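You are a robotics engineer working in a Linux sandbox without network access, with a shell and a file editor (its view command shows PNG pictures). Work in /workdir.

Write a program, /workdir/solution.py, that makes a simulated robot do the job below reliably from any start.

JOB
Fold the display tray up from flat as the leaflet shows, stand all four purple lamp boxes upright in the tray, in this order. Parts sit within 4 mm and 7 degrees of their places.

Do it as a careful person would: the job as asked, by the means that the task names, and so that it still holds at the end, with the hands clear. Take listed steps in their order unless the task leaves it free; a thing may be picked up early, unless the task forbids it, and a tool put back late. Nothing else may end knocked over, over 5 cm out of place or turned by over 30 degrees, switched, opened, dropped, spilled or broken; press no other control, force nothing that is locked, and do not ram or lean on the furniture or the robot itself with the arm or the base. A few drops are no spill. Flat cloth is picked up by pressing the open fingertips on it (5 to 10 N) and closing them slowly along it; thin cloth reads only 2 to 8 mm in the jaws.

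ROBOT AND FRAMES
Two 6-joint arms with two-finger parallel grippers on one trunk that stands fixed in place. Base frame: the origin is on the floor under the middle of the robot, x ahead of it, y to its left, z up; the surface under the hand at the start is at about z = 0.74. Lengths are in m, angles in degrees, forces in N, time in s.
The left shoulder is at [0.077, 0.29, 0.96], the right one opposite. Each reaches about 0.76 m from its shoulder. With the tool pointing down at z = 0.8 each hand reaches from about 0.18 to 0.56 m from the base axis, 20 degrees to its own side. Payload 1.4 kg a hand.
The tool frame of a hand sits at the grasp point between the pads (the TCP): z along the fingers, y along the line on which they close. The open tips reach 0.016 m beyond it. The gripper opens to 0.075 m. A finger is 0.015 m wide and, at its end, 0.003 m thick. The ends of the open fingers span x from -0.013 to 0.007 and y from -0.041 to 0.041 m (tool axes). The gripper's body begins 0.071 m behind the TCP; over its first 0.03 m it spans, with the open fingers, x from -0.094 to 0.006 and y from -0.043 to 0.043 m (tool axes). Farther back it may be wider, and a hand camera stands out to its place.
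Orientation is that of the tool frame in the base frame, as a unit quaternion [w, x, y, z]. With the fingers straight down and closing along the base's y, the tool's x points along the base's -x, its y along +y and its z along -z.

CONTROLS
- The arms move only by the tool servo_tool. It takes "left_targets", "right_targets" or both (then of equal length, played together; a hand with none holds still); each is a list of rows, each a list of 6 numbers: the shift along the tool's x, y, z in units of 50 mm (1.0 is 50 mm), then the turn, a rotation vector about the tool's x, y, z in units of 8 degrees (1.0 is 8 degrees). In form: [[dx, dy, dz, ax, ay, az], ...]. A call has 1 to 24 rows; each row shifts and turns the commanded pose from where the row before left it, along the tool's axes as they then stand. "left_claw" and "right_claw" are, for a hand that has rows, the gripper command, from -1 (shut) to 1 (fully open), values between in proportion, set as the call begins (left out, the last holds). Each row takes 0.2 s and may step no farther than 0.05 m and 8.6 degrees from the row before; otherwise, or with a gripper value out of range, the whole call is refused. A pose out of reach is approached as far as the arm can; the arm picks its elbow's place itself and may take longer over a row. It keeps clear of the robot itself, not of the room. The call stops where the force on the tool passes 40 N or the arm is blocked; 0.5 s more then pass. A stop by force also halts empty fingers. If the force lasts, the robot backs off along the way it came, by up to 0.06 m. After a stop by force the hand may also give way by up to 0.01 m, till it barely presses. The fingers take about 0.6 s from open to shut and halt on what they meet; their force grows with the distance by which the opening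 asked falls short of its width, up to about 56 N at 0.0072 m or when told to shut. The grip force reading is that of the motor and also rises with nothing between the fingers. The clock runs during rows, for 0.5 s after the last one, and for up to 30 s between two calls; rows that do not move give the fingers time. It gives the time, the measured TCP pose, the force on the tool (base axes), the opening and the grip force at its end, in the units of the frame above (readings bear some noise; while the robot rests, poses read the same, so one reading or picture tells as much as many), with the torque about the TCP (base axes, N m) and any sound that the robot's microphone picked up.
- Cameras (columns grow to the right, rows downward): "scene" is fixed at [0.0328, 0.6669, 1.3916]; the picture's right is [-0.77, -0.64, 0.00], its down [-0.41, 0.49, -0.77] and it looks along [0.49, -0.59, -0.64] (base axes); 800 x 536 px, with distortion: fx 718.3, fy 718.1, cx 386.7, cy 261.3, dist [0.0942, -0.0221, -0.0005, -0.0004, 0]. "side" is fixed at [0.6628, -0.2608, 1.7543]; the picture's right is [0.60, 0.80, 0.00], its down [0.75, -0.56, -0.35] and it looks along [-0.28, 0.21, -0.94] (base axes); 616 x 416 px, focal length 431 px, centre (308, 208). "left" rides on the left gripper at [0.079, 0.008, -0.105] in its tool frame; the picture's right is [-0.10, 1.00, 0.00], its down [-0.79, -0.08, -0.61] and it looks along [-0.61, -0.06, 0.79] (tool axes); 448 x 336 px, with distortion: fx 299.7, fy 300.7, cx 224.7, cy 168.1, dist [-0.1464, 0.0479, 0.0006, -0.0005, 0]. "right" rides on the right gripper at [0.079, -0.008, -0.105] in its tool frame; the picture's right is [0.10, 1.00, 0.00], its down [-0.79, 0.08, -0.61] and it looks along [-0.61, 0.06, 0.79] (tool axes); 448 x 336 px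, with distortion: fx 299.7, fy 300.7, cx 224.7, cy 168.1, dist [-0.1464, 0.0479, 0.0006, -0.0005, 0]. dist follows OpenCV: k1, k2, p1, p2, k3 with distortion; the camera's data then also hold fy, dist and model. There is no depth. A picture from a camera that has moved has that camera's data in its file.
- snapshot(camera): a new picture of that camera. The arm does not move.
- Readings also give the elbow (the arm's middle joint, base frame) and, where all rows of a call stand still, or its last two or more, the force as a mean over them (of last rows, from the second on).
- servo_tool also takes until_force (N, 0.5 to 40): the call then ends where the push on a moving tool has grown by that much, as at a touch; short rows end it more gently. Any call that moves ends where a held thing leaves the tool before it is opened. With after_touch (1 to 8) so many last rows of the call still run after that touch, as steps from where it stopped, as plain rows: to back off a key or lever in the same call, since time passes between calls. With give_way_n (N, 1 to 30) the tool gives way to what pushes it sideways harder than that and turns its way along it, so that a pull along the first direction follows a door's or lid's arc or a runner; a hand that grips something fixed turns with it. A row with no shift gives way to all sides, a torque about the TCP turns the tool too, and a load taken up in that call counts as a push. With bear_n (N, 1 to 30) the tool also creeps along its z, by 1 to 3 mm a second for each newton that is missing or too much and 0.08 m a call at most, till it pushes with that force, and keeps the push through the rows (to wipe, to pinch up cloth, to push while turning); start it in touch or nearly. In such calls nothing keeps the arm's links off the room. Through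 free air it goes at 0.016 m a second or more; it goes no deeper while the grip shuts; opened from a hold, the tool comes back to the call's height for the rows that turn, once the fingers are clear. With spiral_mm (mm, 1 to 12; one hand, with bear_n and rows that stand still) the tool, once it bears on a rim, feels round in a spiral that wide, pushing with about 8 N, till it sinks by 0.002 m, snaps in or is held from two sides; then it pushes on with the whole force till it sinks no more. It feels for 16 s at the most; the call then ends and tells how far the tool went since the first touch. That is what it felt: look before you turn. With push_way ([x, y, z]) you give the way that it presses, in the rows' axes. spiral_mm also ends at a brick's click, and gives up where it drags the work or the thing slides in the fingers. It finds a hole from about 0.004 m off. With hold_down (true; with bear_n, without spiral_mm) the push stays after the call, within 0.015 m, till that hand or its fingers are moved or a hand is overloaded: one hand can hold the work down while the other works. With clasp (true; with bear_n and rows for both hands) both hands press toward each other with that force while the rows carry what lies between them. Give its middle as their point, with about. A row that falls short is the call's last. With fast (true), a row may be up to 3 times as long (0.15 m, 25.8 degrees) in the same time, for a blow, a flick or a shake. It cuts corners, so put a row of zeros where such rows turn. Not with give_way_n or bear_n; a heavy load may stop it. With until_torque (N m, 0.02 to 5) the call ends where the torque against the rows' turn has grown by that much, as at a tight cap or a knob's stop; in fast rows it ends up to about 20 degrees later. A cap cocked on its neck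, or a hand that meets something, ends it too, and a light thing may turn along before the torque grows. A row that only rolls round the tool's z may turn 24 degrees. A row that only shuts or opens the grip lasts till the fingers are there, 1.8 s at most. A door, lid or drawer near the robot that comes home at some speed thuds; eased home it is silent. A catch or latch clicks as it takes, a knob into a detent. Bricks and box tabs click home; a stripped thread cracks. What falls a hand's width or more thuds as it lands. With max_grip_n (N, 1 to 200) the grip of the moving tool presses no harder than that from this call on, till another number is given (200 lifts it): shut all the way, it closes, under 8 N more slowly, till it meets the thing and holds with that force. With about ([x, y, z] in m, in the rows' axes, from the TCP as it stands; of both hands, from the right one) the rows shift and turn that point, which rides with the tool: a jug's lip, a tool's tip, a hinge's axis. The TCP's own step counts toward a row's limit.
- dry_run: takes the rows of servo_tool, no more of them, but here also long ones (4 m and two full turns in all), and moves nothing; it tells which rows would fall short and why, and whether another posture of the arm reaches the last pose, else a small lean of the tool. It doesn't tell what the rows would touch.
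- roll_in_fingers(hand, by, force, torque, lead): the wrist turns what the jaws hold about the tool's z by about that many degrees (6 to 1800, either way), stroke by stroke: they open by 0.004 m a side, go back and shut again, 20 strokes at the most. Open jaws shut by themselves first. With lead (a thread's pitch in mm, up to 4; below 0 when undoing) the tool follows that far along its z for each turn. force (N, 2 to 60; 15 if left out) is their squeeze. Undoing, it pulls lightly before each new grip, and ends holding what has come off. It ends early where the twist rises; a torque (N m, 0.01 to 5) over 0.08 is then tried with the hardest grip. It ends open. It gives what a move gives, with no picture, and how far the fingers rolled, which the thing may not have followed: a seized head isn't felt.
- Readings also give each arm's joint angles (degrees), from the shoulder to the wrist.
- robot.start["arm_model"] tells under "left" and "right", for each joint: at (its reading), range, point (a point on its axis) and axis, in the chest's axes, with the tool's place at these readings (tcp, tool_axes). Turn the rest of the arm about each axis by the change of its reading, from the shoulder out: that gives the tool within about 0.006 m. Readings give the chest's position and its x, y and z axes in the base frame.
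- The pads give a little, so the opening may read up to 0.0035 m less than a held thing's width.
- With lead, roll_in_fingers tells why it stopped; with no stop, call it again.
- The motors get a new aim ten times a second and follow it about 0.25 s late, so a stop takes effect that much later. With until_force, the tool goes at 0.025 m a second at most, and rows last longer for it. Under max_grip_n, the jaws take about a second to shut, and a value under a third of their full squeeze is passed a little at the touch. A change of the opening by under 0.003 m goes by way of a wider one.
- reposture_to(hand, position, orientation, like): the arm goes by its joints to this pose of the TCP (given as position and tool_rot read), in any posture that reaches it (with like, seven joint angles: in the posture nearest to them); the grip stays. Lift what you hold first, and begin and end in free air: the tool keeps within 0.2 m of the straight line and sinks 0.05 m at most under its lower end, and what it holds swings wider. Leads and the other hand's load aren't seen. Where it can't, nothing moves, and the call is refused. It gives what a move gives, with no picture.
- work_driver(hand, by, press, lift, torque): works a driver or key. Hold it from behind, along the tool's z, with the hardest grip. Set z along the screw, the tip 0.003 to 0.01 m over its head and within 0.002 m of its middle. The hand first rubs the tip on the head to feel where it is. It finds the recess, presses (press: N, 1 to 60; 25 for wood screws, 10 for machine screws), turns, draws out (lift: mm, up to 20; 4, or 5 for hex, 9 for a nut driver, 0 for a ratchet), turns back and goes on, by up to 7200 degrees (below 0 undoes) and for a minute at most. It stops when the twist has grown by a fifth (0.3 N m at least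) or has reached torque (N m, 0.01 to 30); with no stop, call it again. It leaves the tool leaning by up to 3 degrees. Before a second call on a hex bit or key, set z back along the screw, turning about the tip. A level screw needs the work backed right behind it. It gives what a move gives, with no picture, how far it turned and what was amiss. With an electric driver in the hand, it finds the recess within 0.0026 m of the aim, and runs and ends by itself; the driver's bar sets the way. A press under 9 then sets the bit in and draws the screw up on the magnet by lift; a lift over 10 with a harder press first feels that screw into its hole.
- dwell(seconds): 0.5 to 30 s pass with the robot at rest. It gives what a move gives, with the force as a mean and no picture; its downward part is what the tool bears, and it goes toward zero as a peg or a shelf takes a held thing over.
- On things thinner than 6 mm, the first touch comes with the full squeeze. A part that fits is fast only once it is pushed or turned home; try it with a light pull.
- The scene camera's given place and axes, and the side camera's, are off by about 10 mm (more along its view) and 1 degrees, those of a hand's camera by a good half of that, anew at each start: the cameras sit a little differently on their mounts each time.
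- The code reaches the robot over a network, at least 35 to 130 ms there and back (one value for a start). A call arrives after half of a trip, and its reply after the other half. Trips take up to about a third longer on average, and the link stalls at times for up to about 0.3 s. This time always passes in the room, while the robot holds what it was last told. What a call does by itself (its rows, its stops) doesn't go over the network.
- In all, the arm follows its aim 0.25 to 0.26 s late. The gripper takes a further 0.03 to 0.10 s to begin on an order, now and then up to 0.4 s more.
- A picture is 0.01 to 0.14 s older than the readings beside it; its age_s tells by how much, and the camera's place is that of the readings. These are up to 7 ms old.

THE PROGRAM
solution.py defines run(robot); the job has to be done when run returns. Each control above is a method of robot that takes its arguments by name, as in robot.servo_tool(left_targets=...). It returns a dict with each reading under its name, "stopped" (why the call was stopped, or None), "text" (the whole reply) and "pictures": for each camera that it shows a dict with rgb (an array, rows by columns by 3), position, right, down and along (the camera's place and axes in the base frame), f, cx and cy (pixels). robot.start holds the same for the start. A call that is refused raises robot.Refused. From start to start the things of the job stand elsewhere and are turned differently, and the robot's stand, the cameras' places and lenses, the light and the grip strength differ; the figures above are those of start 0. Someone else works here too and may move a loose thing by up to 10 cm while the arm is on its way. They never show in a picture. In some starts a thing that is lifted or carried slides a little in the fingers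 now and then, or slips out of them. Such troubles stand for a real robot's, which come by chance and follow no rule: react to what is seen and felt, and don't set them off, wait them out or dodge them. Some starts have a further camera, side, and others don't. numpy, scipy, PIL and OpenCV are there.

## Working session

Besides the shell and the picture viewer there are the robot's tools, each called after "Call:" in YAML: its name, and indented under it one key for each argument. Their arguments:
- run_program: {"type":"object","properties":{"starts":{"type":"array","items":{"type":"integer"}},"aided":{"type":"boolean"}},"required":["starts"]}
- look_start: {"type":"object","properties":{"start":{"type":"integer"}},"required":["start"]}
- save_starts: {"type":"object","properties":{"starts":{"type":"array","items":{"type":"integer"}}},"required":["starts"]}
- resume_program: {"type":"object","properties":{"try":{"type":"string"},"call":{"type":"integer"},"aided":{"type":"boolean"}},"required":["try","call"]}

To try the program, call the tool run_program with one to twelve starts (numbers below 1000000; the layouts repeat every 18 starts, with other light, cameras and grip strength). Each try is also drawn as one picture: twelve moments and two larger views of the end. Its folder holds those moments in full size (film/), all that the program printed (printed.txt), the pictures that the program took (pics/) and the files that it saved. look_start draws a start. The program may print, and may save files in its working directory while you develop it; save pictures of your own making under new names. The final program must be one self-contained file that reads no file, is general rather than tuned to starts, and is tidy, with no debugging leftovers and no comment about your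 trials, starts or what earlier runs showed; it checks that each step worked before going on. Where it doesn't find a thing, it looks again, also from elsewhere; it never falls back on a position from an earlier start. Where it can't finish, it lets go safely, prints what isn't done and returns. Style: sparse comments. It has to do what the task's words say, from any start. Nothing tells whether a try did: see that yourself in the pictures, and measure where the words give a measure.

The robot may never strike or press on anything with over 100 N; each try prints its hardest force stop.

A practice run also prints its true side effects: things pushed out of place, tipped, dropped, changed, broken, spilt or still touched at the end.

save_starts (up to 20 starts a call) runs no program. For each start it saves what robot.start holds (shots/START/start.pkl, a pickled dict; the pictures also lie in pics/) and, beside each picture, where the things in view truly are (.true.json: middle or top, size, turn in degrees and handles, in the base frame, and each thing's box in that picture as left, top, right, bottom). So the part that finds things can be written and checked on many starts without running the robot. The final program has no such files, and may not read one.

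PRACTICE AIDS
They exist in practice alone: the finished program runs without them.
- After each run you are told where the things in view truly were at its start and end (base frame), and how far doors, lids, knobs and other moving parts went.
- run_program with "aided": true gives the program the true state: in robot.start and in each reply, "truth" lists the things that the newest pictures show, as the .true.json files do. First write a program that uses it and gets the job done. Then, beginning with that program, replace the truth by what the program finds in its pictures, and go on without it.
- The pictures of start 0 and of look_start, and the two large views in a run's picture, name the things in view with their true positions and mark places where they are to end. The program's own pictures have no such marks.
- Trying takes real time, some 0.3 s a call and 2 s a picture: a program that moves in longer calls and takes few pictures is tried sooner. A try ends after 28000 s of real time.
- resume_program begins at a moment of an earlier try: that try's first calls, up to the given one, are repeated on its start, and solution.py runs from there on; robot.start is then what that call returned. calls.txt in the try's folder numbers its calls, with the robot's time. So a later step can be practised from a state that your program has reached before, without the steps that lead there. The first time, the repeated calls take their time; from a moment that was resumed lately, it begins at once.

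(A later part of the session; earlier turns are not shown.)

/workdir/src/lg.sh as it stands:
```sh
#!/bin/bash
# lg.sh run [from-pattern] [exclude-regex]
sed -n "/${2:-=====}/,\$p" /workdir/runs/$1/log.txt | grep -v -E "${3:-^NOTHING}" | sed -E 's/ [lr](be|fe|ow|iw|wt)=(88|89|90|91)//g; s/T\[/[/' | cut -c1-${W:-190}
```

```bash
cd /workdir/src && W=200 ./lg.sh 060_start28 | tail -n 90; cat ../runs/060_start28/printed.txt
```

```text
339/0 ===== standing the boxes in the tray | bw=91 fw=91 [0.364, -0.003, 5, 0] [-0.7  0.1 -0.4  0.7  1.1  0.4  0.  -0.3 -0.1] [-1.1  0.3 -0.5  2.5  1.3 -0.7  0.1 -0.2  0. ]
344/633 fit l sur 0 hits 115 sh 0.86 fw=92 lfe=85 rfe=85 bw=92 lbe=85 rbe=85 lwt=85 liw=95 rwt=85 riw=95 [0.359 -0.006 4.2] | bw=91 fw=91 [0.364, -0.003, 5, 0]
346/637 face 1.00 [ 0.563  0.29  -1.134] err [-2.3 -0.3] yaw -1 z 0.788 tilt 0
346/637 plan left yaw -1 lean 25 (array([0.354, 0.073]), np.float64(-85.78294296271504))
348/639 face 1.00 [ 0.566  0.289 -1.134] err [ 0.7 -1. ] yaw -1 z 0.788 tilt 0
349/641 down [-2.9 -0.1  2.8]
351/643 took [230.589 112.401] [ 0.564  0.289 -1.134] 0.0526 err [-1.2 -2.1] yaw -1 z 0.789 tilt 0
355/652 fit r sur 0 hits 152 sh 1.00 fw=92 lfe=85 rfe=85 bw=92 lbe=85 rbe=85 lwt=85 liw=95 rwt=85 riw=95 [0.359 -0.005 4.2] | bw=91 fw=91 [0.364, -0.003, 5, 0]
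356/652 steady [230.589 112.401] [230.7   112.307] [  0.355   0.074 -85.783] z 0.860 err [-2.6 -2.9] yaw -2 z 0.859 tilt 0
358/654 reach 0.072 [  0.355   0.074 -85.783] [-1.8 -0.4  0.8] err [-2.8 -2.9] yaw -2 z 0.859 tilt 0
359/654 reach 0.064 [  0.351   0.076 -85.783] [ 2.1 -2.7  1.5] err [-2.8 -2.6] yaw -2 z 0.850 tilt 0
360/656 reach 0.040 [  0.354   0.073 -85.783] [-0.4  1.  -2.3] err [-2.2 -2.3] yaw -2 z 0.830 tilt 0
361/657 reach 0.012 [  0.353   0.072 -85.783] [ 0.3  1.3 -2.1] err [-1.9 -2.6] yaw -2 z 0.802 tilt 0
362/658 reach 0.008 [  0.349   0.084 -85.783] [ 3.1 -0.1  1.5] err [-1.5 -1.3] yaw -2 z 0.794 tilt 1
363/659 reach -0.001 [  0.356   0.084 -85.783] [-3.2  0.1 -4.1] err [-1.2 -1.4] yaw -2 z 0.792 tilt 0
366/662 stowed 1.00 [  0.357   0.083 -84.283] [0.004 0.088] [0.003 0.089] err [-0.5 -2.1] yaw -0 z 0.791 tilt 0
369/668 fit r sur 0 hits 134 sh 1.00 fw=92 lfe=85 rfe=85 bw=92 lbe=85 rbe=85 lwt=85 liw=95 rwt=85 riw=95 [0.359 -0.005 4.2] | bw=91 fw=91 [0.364, -0.003, 5, 0]
371/673 face 1.00 [  0.339  -0.503 -36.209] err [-12.3  -4.5] yaw -1 z 0.788 tilt 0
371/673 plan right yaw 54 lean 12 (array([ 0.365, -0.084]), np.float64(94.23676760014338))
373/677 face 1.00 [  0.339  -0.503 -36.209] err [-12.3  -5.4] yaw -1 z 0.788 tilt 0
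374/679 down [-0.7 -2.7  4.6]
376/681 took [263.688 121.915] [  0.339  -0.502 -36.209] 0.0528 err [-11.1  -5.2] yaw -1 z 0.789 tilt 0
380/690 fit l sur 2 hits 118 sh 0.99 fw=92 lfe=85 rfe=85 bw=92 lbe=85 rbe=85 lwt=85 liw=95 rwt=85 riw=95 [0.359 -0.005 4.4] | bw=91 fw=91 [0.364, -0.003, 5, 0]
380/690 DROP
383/696 steady [263.688 121.915] None [ 0.365 -0.084 94.237] z 0.862 err [-3.8 -0.1] yaw -1 z 0.791 tilt 0
386/699 parked 1.00 [ 0.364 -0.085 94.237] err [-5.3 -1.2] yaw -1 z 0.791 tilt 0
389/703 fit r sur 2 hits 133 sh 1.00 fw=92 lfe=85 rfe=85 bw=92 lbe=85 rbe=85 lwt=85 liw=95 rwt=85 riw=95 [0.359 -0.006 4.3] | bw=91 fw=91 [0.364, -0.003, 5, 0]
391/707 face 1.00 [ 0.363 -0.084 94.237] err [-6.  -0.5] yaw -1 z 0.791 tilt 0
391/707 plan right yaw 94 lean 12 (array([ 0.365, -0.085]), np.float64(94.34716208418928))
393/710 face 1.00 [ 0.364 -0.084 94.237] err [-5.3  0.2] yaw -1 z 0.791 tilt 0
394/712 down [ 1.3 -1.5  2.5]
396/714 took [264.386 125.826] [ 0.363 -0.083 94.237] 0.0528 err [-6.3  0.8] yaw -1 z 0.792 tilt 0
399/720 fit l sur 0 hits 120 sh 1.00 fw=92 lfe=85 rfe=85 bw=92 lbe=85 rbe=85 lwt=85 liw=95 rwt=85 riw=95 [0.359 -0.006 4.4] | bw=91 fw=91 [0.364, -0.003, 5, 0]
400/720 steady [264.386 125.826] [264.45  126.023] [ 0.362 -0.086 94.347] z 0.857 err [-5.7 -0.2] yaw -1 z 0.859 tilt 1
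402/721 reach 0.072 [ 0.362 -0.086 94.347] [3.3 1.2 3.8] err [-6.1 -0.4] yaw -1 z 0.859 tilt 1
403/722 reach 0.064 [ 0.367 -0.085 94.347] [-2.1  0.2 -0.8] err [-5.7 -0.4] yaw -1 z 0.856 tilt 0
404/723 reach 0.040 [ 0.367 -0.084 94.347] [-1.4 -0.9 -0.2] err [-6.4  0.6] yaw -1 z 0.832 tilt 0
405/725 reach 0.012 [ 0.366 -0.085 94.347] [-0.7 -0.5 -0.2] err [-6.1  0.2] yaw -1 z 0.804 tilt 0
406/726 reach 0.008 [ 0.364 -0.093 94.347] [ 1.7 -2.   3.1] err [-5.7 -0.2] yaw -2 z 0.796 tilt 1
407/727 reach -0.001 [ 0.367 -0.093 94.347] [-1.2 -1.8 -1.5] err [-5.8  0.5] yaw -2 z 0.792 tilt 0
410/730 stowed 1.00 [ 0.367 -0.096 94.847] [ 0.001 -0.09 ] [ 0.001 -0.088] err [-5.8 -2.8] yaw -0 z 0.791 tilt 0
413/734 fit r sur 0 hits 132 sh 1.00 fw=92 lfe=85 rfe=85 bw=92 lbe=85 rbe=85 lwt=85 liw=95 rwt=85 riw=95 [0.360 -0.007 4.4] | bw=91 fw=91 [0.364, -0.004, 5, 0]
415/739 face 1.00 [  0.231  -0.504 -49.514] err [-12.1  -4.1] yaw -1 z 0.788 tilt 0
416/739 dry every row is in reach
416/739 plan right yaw 40 lean 12 (array([ 0.361, -0.03 ]), np.float64(94.43654352941195))
418/744 face 1.00 [  0.232  -0.504 -49.514] err [-11.4  -4.1] yaw -1 z 0.788 tilt 0
419/746 down [-0.6 -1.7 -0.3]
421/748 took [264.398 127.037] [  0.232  -0.503 -49.514] 0.0528 err [-11.1  -3. ] yaw -1 z 0.789 tilt 0
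425/758 fit l sur 0 hits 109 sh 0.97 fw=92 lfe=85 rfe=85 bw=92 lbe=85 rbe=85 lwt=85 liw=95 rwt=85 riw=95 [0.360 -0.008 4.5] | bw=91 fw=91 [0.364, -0.004, 5, 0]
426/758 steady [264.398 127.037] [264.382 126.993] [ 0.363 -0.031 94.437] z 0.906 err [-5.9 -1.1] yaw -1 z 0.906 tilt 0
428/759 reach 0.119 [ 0.363 -0.031 94.437] [-1.9  0.5  1.2] err [-5.6 -0.9] yaw -1 z 0.906 tilt 0
429/760 reach 0.107 [ 0.362 -0.03  94.437] [-0.9 -0.3 -0.6] err [-5.6 -0.1] yaw -1 z 0.896 tilt 0
430/762 reach 0.085 [ 0.359 -0.034 94.437] [2.  3.4 1.1] err [-4.5 -1.8] yaw -1 z 0.872 tilt 1
431/763 reach 0.064 [ 0.363 -0.029 94.437] [-1.  -1.1 -0.4] err [-5.5 -0.3] yaw -1 z 0.853 tilt 0
432/764 reach 0.040 [ 0.362 -0.03  94.437] [-0.1 -0.6 -1.3] err [-5.3 -0.8] yaw -1 z 0.830 tilt 0
433/766 reach 0.012 [ 0.361 -0.03  94.437] [ 0.2 -0.5 -1. ] err [-5.7  0.1] yaw -1 z 0.802 tilt 0
434/767 reach 0.008 [ 0.361 -0.04  94.437] [ 1.7 -0.1  4.4] err [-4.3 -1.3] yaw -1 z 0.792 tilt 1
435/768 reach -0.001 [ 0.361 -0.04  94.437] [ 1.8  0.  -3.8] err [-4.5 -1.4] yaw -1 z 0.792 tilt 1
438/771 stowed 0.69 [ 0.36  -0.04  94.937] [-0.002 -0.032] [-0.002 -0.033] err [-5.2 -1.2] yaw -0 z 0.791 tilt 0
441/776 fit l sur 1 hits 106 sh 0.67 fw=92 lfe=85 rfe=85 bw=92 lbe=85 rbe=85 lwt=85 liw=95 rwt=85 riw=95 [0.360 -0.008 4.7] | bw=91 fw=91 [0.364, -0.004, 5, 0]
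443/781 face 1.00 [ 0.251  0.498 46.469] err [-3.1  1.7] yaw -1 z 0.788 tilt 0
444/781 dry every row is in reach
444/781 plan left yaw -44 lean 12 (array([0.358, 0.02 ]), np.float64(-85.32681996847661))
446/786 face 0.98 [ 0.253  0.498 46.469] err [-1.   2.4] yaw -1 z 0.788 tilt 0
447/788 down [ 0.7 -0.4  2.2]
449/790 took [232.809 114.561] [ 0.253  0.498 46.469] 0.0526 err [0.3 2.2] yaw -1 z 0.789 tilt 0
453/800 fit r sur 3 hits 148 sh 0.96 fw=92 lfe=85 rfe=85 bw=92 lbe=85 rbe=85 lwt=85 liw=95 rwt=85 riw=95 [0.359 -0.007 4.7] | bw=91 fw=91 [0.364, -0.004, 5, 0]
453/800 DROP
454/801   EXTRA heard thud
456/805 steady [232.809 114.561] None [  0.356   0.02  -85.327] z 0.906 err [-4.  -6.3] yaw -2 z 0.791 tilt 0
459/808 stowed 0.78 [  0.356   0.023 -84.827] [0.   0.03] [-0.     0.026] err [-3.5 -3.2] yaw -2 z 0.791 tilt 0
462/814 fit l sur 0 hits 105 sh 0.38 fw=92 lfe=85 rfe=85 bw=92 lbe=85 rbe=85 lwt=85 liw=95 rwt=85 riw=95 [0.360 -0.005 4.8] | bw=91 fw=91 [0.364, -0.004, 5, 0]
464/816 fit l sur 0 hits 90 sh 0.55 fw=92 lfe=85 rfe=85 bw=92 lbe=85 rbe=85 lwt=85 liw=95 rwt=85 riw=95 [0.358 -0.005 4.8] | bw=91 fw=91 [0.364, -0.004, 5, 0]
466/819 fit l sur 0 hits 159 sh 0.73 fw=92 lfe=85 rfe=85 bw=92 lbe=85 rbe=85 lwt=85 liw=95 rwt=85 riw=95 [0.359 -0.005 4.8] | bw=91 fw=91 [0.364, -0.004, 5, 0]
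468/821 lids [np.float32(1.0), np.float32(1.0), np.float32(1.0), np.float32(1.0)]
468/821 ===== end | bw=91 fw=91 [0.364, -0.004, 5, 0] [-0.5  0.2 -0.5  0.9  0.4  0.3 -0.1 -0.2 -0. ] [-1.2  0.3 -0.6  2.3  1.5 -0.9  0.1 -0.1 -0. ]
```

```bash
cd /workdir/src && cat s5_job.py
```

```text
# ---------------------------------------------------------------- the job

SURVEY = ((0.22, 0.19, 0.26, 0, 0), (0.22, 0.43, 0.26, 0, 0), (0.42, 0.45, 0.29, 0, 15),
          (0.43, 0.2, 0.29, 0, 15), (0.33, 0.28, 0.26, -90, 0))
WIDER_SURVEY = ((0.24, 0.22, 0.26, -90, -15), (0.24, 0.36, 0.26, 90, 0), (0.44, 0.38, 0.24, 70, 0),
                (0.5, 0.3, 0.24, 0, 10), (0.48, 0.22, 0.22, -90, 0))
LEANS = (-25, -12, 0, 12, 25, 35, 45, 55)
LOOKOUTS = (((0, 0.16, 0.125), -90), ((-0.03, 0.2, 0.2), -60), ((0.03, 0.24, 0.24), -90))


class Job:
    def __init__(self, robot):
        self.rig = Rig(robot)
        self.tray = Tray(self.rig.hands)
        self.bench = Bench(self.tray)
        self.front_place = self.work_place = None
        self.failures, self.surveyed = Counter(), False

    def steps(self):
        return (("finding the blank and the boxes", self.find_things),
                ("clearing room to work", self.clear_room),
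                ("raising the front wall", lambda: self.raise_wall(FRONT, self.front_place)),
                ("raising the back wall", lambda: self.raise_wall(BACK, self.work_place)),
                ("turning in the ears", lambda: self.turn_ears(self.rig.hands)),
                ("locking the end walls", self.lock_ends),
                ("squaring the walls", self.square_walls),
                ("standing the boxes in the tray", self.fill))

    # -- looking

    def survey(self, stations):
        views = []
        for x, y, z, yaw, lean in stations:
            self.rig.travel({hand: (above((x, y * hand.side), z), down(yaw * hand.side, lean))
                             for hand in self.rig.hands}, 0.18, width=OPEN, wait=2, max_grip_n=200)
            views += [hand.view() for hand in self.rig.hands]
        return views

    def find_things(self):
        views = []
        for stations in (SURVEY, WIDER_SURVEY):
            views += self.survey(stations)
            for hand in self.rig.hands:
                hand.mount = find_mount([view for view in views if view.hand is hand])
            for view in views:
                view.settle()
            ranked = sorted(((*self.tray.discover(view), view) for view in views), key=lambda entry: -entry[0])
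            trace("discover", [(int(s), p) for s, p, _ in ranked[:4]])  #D
            self.tray.state[Tray.PLACE] = ranked[0][1]
            self.tray.touched(0.05)
            sightings = 0
            for score, place, view in ranked:
                if score > 100 and length((place - self.tray.place)[:2]) < 0.1:
                    view.settle()
                    sightings += self.tray.observe(view, span=0.09)
            for view in views:
                view.settle()
                self.bench.note(view)
            self.bench.boxes = locate_boxes(views, 4)
            if sightings and len(self.bench.boxes) == 4 and all(hand.mount for hand in self.rig.hands):
                break
        else:
            raise Unfinished("they don't all show in the pictures")
        self.bench.find_leaflet()
        edge, limit = self.bench.front_edge(), max(0.36, self.bench.leaflet.min() - 0.17)
        self.work_place = np.array([max(min(0.37, limit), edge + 0.1), 0, 0])
        self.front_place = np.array([max(min(0.385, limit), edge + 0.16), 0, 20])
        trace("edge", edge, self.bench.leaflet.min(), self.front_place, self.work_place)  #D

    def glimpse(self, hand, point, yaw, lean, choices=()):
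        work = Work(hand, self.tray.place)
        poses = [work.at(point, down(*angles)) for angles in product((yaw, -45, 0), (lean, 20, 35))]
        hand.travel(max(poses, key=lambda pose: min(slack(hand.side, pose), 2)), width=OPEN, wait=2, max_grip_n=200)
        view = hand.view()
        self.bench.note(view)
        return self.tray.observe(view, choices)

    def look(self, hand, choices=(), holding=False):
        """A fresh look at the tray from above the hand's own end, or failing that from elsewhere."""
        if not holding:
            hand.other.rest()
        for point, yaw in LOOKOUTS:
            if self.glimpse(hand, point, yaw, 10 * holding, choices):
                return Work(hand, self.tray.place)
        raise Unfinished("the tray doesn't show in the pictures")

    # -- moving the blank

    def bring_to(self, goal, tolerance):
        for _ in range(6):
            if length((self.tray.place - goal) * [1, 0.5, 0.004]) < tolerance:
                return
            if self.tray.angle("wall", FRONT) > 55:
                holder = self.hold(self.rig.left, FRONT, press=False)
                holder.shift(goal)
                self.let_go(holder)
            else:
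                push_blank(self.rig, self.bench, self.tray.place, goal)
            self.tray.state[Tray.PLACE] = goal
            self.tray.touched(0.03)
            self.look(self.rig.left)
        raise Unfinished("the tray won't slide to where the hands can work on it")

    # -- moving boxes

    def elbow_room(self, xy):
        """How far a box standing here is from where the blank and the hands will pass; below zero it is in the way."""
        beside_front = np.r_[placed(np.array([0, 0.14, 0]), self.front_place)[:2], self.front_place[2]]
        gaps = [outside(xy, self.work_place, (0.175, 0.33)), outside(xy, self.work_place, (0.165, 0.485)),
                outside(xy, beside_front, (0.175, 0.19))]
        for place in np.linspace(self.tray.place, self.front_place, 6):
            gaps.append(outside(xy, place, (WALL_EDGE, FLAP_EDGE)) - 0.055)
            for side, k in blank_sides(self.tray.place, self.front_place).items():
                tip = placed(np.array([0.06 * k, 0.18 * side, 0]), place)[:2]
                gaps.append(length(xy - tip) - 0.14)
        return np.min(gaps, axis=0)

    def spots(self, box, cost):
        """Goals for a box on free table, the cheapest first."""
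        spots = GRID[::3, ::3].reshape(-1, 2)
        costs = (cost(spots) + 100 * np.maximum(0, 0.055 - cell(self.bench.room(), spots))
                 + 100 * np.maximum(0, 0.1 - self.bench.distance(spots, box))
                 + 6 * np.maximum(0, length(np.abs(spots) - (0.06, 0.3)) - 0.5)
                 + 10 * np.maximum(0, 0.1 - outside(spots, np.zeros(3), (0.17, 0.28))))
        return lambda hand: [(costs[i], spots[i], bearing(hand.side, spots[i]), LEANS) for i in np.argsort(costs)[:40]]

    def plan_carry(self, box, goals):
        """The hand, grip and goal that cost least. goals(hand) lists (cost, place, yaw of the hand, leans)."""
        plans = []
        for hand in self.rig.hands:
            ahead, ends = bearing(hand.side, box), goals(hand)
            for quarter, lean in product(range(-2, 3), LEANS):
                yaw = ahead + (box[2] - ahead + 45) % 90 - 45 + 90 * quarter
                spare = grip_slack(hand.side, box, yaw, lean)
                if spare < 0:
                    continue
                own = (0.003 * abs(lean - 12) + 0.03 * max(0, 8 - spare) + 0.2 * self.failures[hand.side, lean]
                       + 30 * self.bench.crowding(box, box, yaw, lean))
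                for cost, xy, end_yaw, leans in ends:
                    if lean in leans and grip_slack(hand.side, xy, end_yaw, lean) > 2:
                        total = own + cost + 0.0005 * abs(end_yaw - yaw) + 30 * self.bench.crowding(box, xy, end_yaw, lean)
                        plans.append((total, Carrier(box, hand, yaw, lean), xy, end_yaw))
                        break
        for margin, (_, carrier, xy, end_yaw) in product((0.025, 0.008, 0), sorted(plans, key=lambda plan: plan[0])):
            way = [grip_pose(at, yaw, carrier.lean, back=back)
                   for at, yaw in ((box, carrier.yaw), (xy, end_yaw)) for back in (0.06, 0) if at[0] < 0.3]
            if not way or carrier.hand.clears_trunk(way, margin):
                return carrier, xy, end_yaw
        raise Unfinished("a box stands out of reach")

    def sight(self, box, hand, pose):
        hand.other.rest()
        hand.travel(pose, 0.125, width=OPEN, wait=2, max_grip_n=200)
        view = hand.view()
        self.bench.note(view)
        score, place = find_face(view, box, 0.04)
        trace_box(self, "face %.2f" % score, place)  #D
        # A box's side can pass for a faint lid, so that counts only right after a survey.
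        found = score > (0.45 if self.surveyed else 0.66)
        if found:
            box[:] = place
        return found

    def inspect(self, box):
        """Looks at a box from close by; if it doesn't stand there, the table is surveyed anew."""
        hand = self.rig.left if box[1] > 0 else self.rig.right
        poses = [grip_pose(box, bearing(hand.side, box), lean, back=0.11) for lean in (0, 12, 25, 35, 45)]
        if self.sight(box, hand, max(poses, key=lambda pose: min(3, slack(hand.side, pose), (pose[0][0] - 0.2) * 100))):
            return True
        self.find_boxes()
        return False

    def pick(self, box, goals):
        """Brings a hand squarely over a box and takes it. None if that failed."""
        for _ in range(3):
            plan = carrier, *_ = self.plan_carry(box, goals)
            trace("plan", carrier.hand.name, "yaw %.0f lean %.0f" % (carrier.yaw, carrier.lean), plan[1:])  #D
            before = box.copy()
            if not self.sight(box, carrier.hand, grip_pose(box, carrier.yaw, carrier.lean, back=0.06)):
                break
            twist = (box[2] - carrier.yaw + 45) % 90 - 45
            if abs(twist) < 8 and length((box - before)[:2]) < 0.012:
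                carrier.yaw += twist
                if carrier.take():
                    self.failures, self.surveyed = Counter(), False
                    return plan
                break
        self.failures[carrier.hand.side, carrier.lean] += 1
        self.find_boxes()
        return None

    def find_boxes(self):
        """A box that is found near its old place keeps that, which is known more closely."""
        views, wanted = [], 4 - len(self.bench.filled)
        for stations in (SURVEY, WIDER_SURVEY):
            views += self.survey(stations)
            found = locate_boxes(views, wanted, self.bench.stowed())
            if len(found) == wanted:
                self.bench.boxes = [next((old for old in self.bench.boxes if length((old - new)[:2]) < 0.03), new)
                                    for new in found]
                self.surveyed = True
                return
        raise Unfinished("a box doesn't show in the pictures")

    def put_on_table(self, carrier, xy, yaw):
        box = carrier.box
        if carrier.holds():
            carrier.carry(self.bench.lane(box, xy), yaw)
        carrier.set_down(box[:2].copy())
        score, place = find_face(carrier.hand.view(), box, 0.03)
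        trace_box(self, "parked %.2f" % score, place)  #D
        box[:] = place
        if score < 0.45:
            self.find_boxes()

    def park(self, box):
        if self.inspect(box) and self.elbow_room(box[:2]) < 0:
            plan = self.pick(box, self.spots(box, lambda xy: length(xy - box[:2])
                                             + 30 * np.maximum(0, 0.012 - self.elbow_room(xy))))
            if plan:
                self.put_on_table(*plan)

    def clear_room(self):
        for _ in range(16):
            in_the_way = [box for box in self.bench.boxes if self.elbow_room(box[:2]) < 0]
            if not in_the_way:
                self.look(self.rig.right)
                self.look(self.rig.left)
                if all(self.elbow_room(box[:2]) > -0.01 for box in self.bench.boxes):
                    return
            else:
                self.park(max(in_the_way, key=lambda box: box[0] + abs(box[1])))
        raise Unfinished("boxes are still in the way")

    # -- folding

    def raise_wall(self, k, place):
        hand = self.rig.left
        wall = LongWall(hand, k)
        for attempt in range(18):
            angle = self.tray.angle("wall", k)
            if angle > 55 and k == FRONT:
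                place = np.array([min(place[0], 0.4), 0, 22])
            self.bring_to(place, 0.014 if angle < 11 else 0.025)
            wall.raise_from(self.tray.place, angle)
            self.tray.touched()
            if k == BACK:
                self.tray.expect(("wall", FRONT), self.tray.angle("wall", FRONT))
            self.tray.expect(("wall", k), 15 if angle < 11 else 70)
            self.look(hand, [{("wall", k): a} for a in range(0, 101, 5)])
            if self.tray.angle("wall", k) > (82 if k == FRONT else 75) - attempt / 2 and angle > 55:
                return
        raise Unfinished("it won't stay up")

    def hold(self, hand, k, press=True):
        for _ in range(3):
            holder = Holder(self.look(hand), k)
            held = holder.take(press)
            self.tray.touched(0.006)
            self.tray.expect(("wall", k), 90)
            if held:
                return holder
            holder.release()
        raise Unfinished("the wall can't be gripped")

    def let_go(self, holder):
        holder.release()
        self.tray.touched(0.006)
        self.tray.expect(("wall", holder.k), 84)

    def turn_ears(self, hands):
        for hand, k in product(hands, (BACK, FRONT)):
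            self.turn_ear(hand, k)

    def turn_ear(self, hand, k):
        ear = "ear", k, hand.side
        for _ in range(3):
            holder = self.hold(hand.other, k)
            sweep_ear(self.look(hand, holding=True), k)
            self.tray.touched(0.003)
            self.look(hand, [{ear: 0}, {ear: 85}], holding=True)
            hand.rest()
            self.let_go(holder)
            if self.tray.angle(*ear) > 45:
                return
        raise Unfinished("an ear won't stay in")

    def lock_ends(self):
        for hand in self.rig.hands[::-1]:
            self.lock_end(hand)

    def lock_end(self, hand):
        """The back wall is held, as it leans out the most and its ear would be in the flap's way."""
        creases = [(name, hand.side) for name in ("outer", "top", "inner")]
        choices = [dict(zip(creases, folds)) for folds in EndWall.FOLDS]
        for attempt in range(6):
            flat = self.tray.angle(*creases[0]) < 35
            if flat and attempt:
                self.turn_ears([hand])
            holder, clicks = self.hold(hand.other, BACK), self.rig.clicks
            end = EndWall(self.look(hand, holding=True))
            if flat:
                end.roll(holder, bent=attempt > 0)
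            else:
                end.roll_again()
            end.lock()
            self.tray.touched(0.003)
            if self.rig.clicks == clicks:
                work = self.look(hand, choices, holding=True)
                if self.tray.angle(*creases[0]) > 75:
                    seat_top(work)
            hand.rest()
            self.let_go(holder)
            self.look(hand, choices if self.rig.clicks == clicks else choices[:1])
            if self.tray.angle(*creases[0]) > 75:
                return
        raise Unfinished("a tab won't click home")

    def square_walls(self):
        """A wall that is gripped and leant in stays upright by its ears; then the end walls are pressed home."""
        for _ in range(3):
            for k in (FRONT, BACK):
                self.let_go(self.hold(self.rig.left, k))
            for k in (FRONT, BACK):
                self.tray.expect(("wall", k), 90, 3)
            self.look(self.rig.left)
            if abs(self.tray.angle("wall", FRONT) + self.tray.angle("wall", BACK) - 182) < 6:
                break
        else:
            raise Unfinished("a long wall won't stay upright")
        for hand in self.rig.hands:
            seat_top(self.look(hand))
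            self.tray.touched(0.003)

    # -- filling

    def fill(self):
        for _ in range(24):
            self.stow(min(self.bench.boxes, key=lambda box: length(box[:2] - self.tray.place[:2])))
            if not self.bench.boxes:
                self.count_stowed()
            if len(self.bench.filled) == 4:
                return
        raise Unfinished(f"only {len(self.bench.filled)} of the four are in")

    def count_stowed(self):
        """Each box in the tray must show its purple lid at full height; one that doesn't is searched for."""
        bench, shown = self.bench, set()
        lid = np.array(list(product((-0.018, 0, 0.018), (-0.018, 0, 0.018), [TALL + CARD])))
        for hand in self.rig.hands:
            if len(shown) < 4:
                self.look(hand)
                hand.travel(Work(hand, self.tray.place).at((0, 0.1, 0.22), down(-90)), 0.18, wait=2)
                view = hand.view()
                trace("lids", [view.at(view.purple, placed(lid, box)).mean() for box in bench.stowed()])  #D
                shown |= {along for along, box in zip(bench.filled, bench.stowed())
                          if view.at(view.purple, placed(lid, box)).mean() > 0.7}
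        bench.filled = list(shown)
        if len(shown) < 4:
            self.find_boxes()

    def stow(self, box):
        """Takes a box to the tray or, if it can only be gripped at too much of a slant for that, nearer to it."""
        bench, tray = self.bench, self.tray
        self.look(self.rig.left if box[1] > 0 else self.rig.right)
        if not self.inspect(box):
            return
        nearer = self.spots(box, lambda xy: 1 + length(np.abs(xy) - (0.4, 0.3)) + 0.2 * length(xy - box[:2])
                            + 100 * np.maximum(0, 0.09 - outside(xy, tray.place, (CREASE, END))))
        plan = self.pick(box, lambda hand: [(0, bench.in_tray(bench.slot(hand.side)[0])[:2],
                                             tray.place[2] - 90 * hand.side, (0, 12, 25)), *nearer(hand)])
        if not plan:
            return
        carrier, xy, yaw = plan
        home = box[:2].copy(), carrier.yaw
        if outside(xy, tray.place, (CREASE, END)) > 0:
            return self.put_on_table(*plan)
        lane = bench.lane(box, xy)
        if not (carrier.carry(lane, yaw) and self.let_down(carrier, lane[-1, 2])):
            if carrier.holds() or len(bench.filled) < 3:
                return self.put_on_table(carrier, *home)
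            # The last box may have slipped right into its gap.
            carrier.leave()
        tray.touched(0.004)
        score, place = find_face(carrier.hand.view(), box, 0.012, TALL + CARD, turns=(-4, 0, 4))
        trace_box(self, "stowed %.2f" % score, place, local(place[:2], tray.place), local(box[:2], tray.place))  #D
        if score < 0.4:
            return self.find_boxes()
        bench.boxes = [other for other in bench.boxes if other is not box]
        bench.filled.append(local(box[:2], tray.place)[1])

    def let_down(self, carrier, lift):
        """Lowers a box into its slot by stages, so that it can't come down hard on a rim or a neighbour."""
        bench, side = self.bench, carrier.hand.side
        self.glimpse(carrier.hand.other, (0, 0.31, 0.17), -90, 12)
        entry, goal = (bench.in_tray(along)[:2] for along in bench.slot(side))
        if length(entry - carrier.box[:2]) > 0.015 or not carrier.steady():
            return False
        stages = [lift, *(z for z in (TALL + 0.01, TALL - 0.012, RIM + 0.008, RIM - 0.016, 0.012) if z < lift)]
        if not (all(carrier.reach(entry, z) for z in stages) and carrier.reach(goal, 0.008)):
            if carrier.holds():
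                carrier.reach(entry, lift)
            return False
        carrier.reach(goal, CARD - 0.004)
        carrier.leave()
        return True

    def withdraw(self):
        for hand in self.rig.hands:
            hand.go(hand.pose)
            hand.go(width=OPEN, wait=3, max_grip_n=200)
        for hand in self.rig.hands:
            hand.rest()


def run(robot):
    job = Job(robot)
    steps = job.steps()
    steps = trace_start(job, steps)  #D
    for i, (task, step) in enumerate(steps):
        try:
            trace_step(job, task)  #D
            step()
        except (Unfinished, robot.Refused) as why:
            print(f"Stopped while {task}: {why}. Not done: {', '.join(name for name, _ in steps[i:])}.")
            break
    trace_step(job, "end")  #D
    job.withdraw()
```

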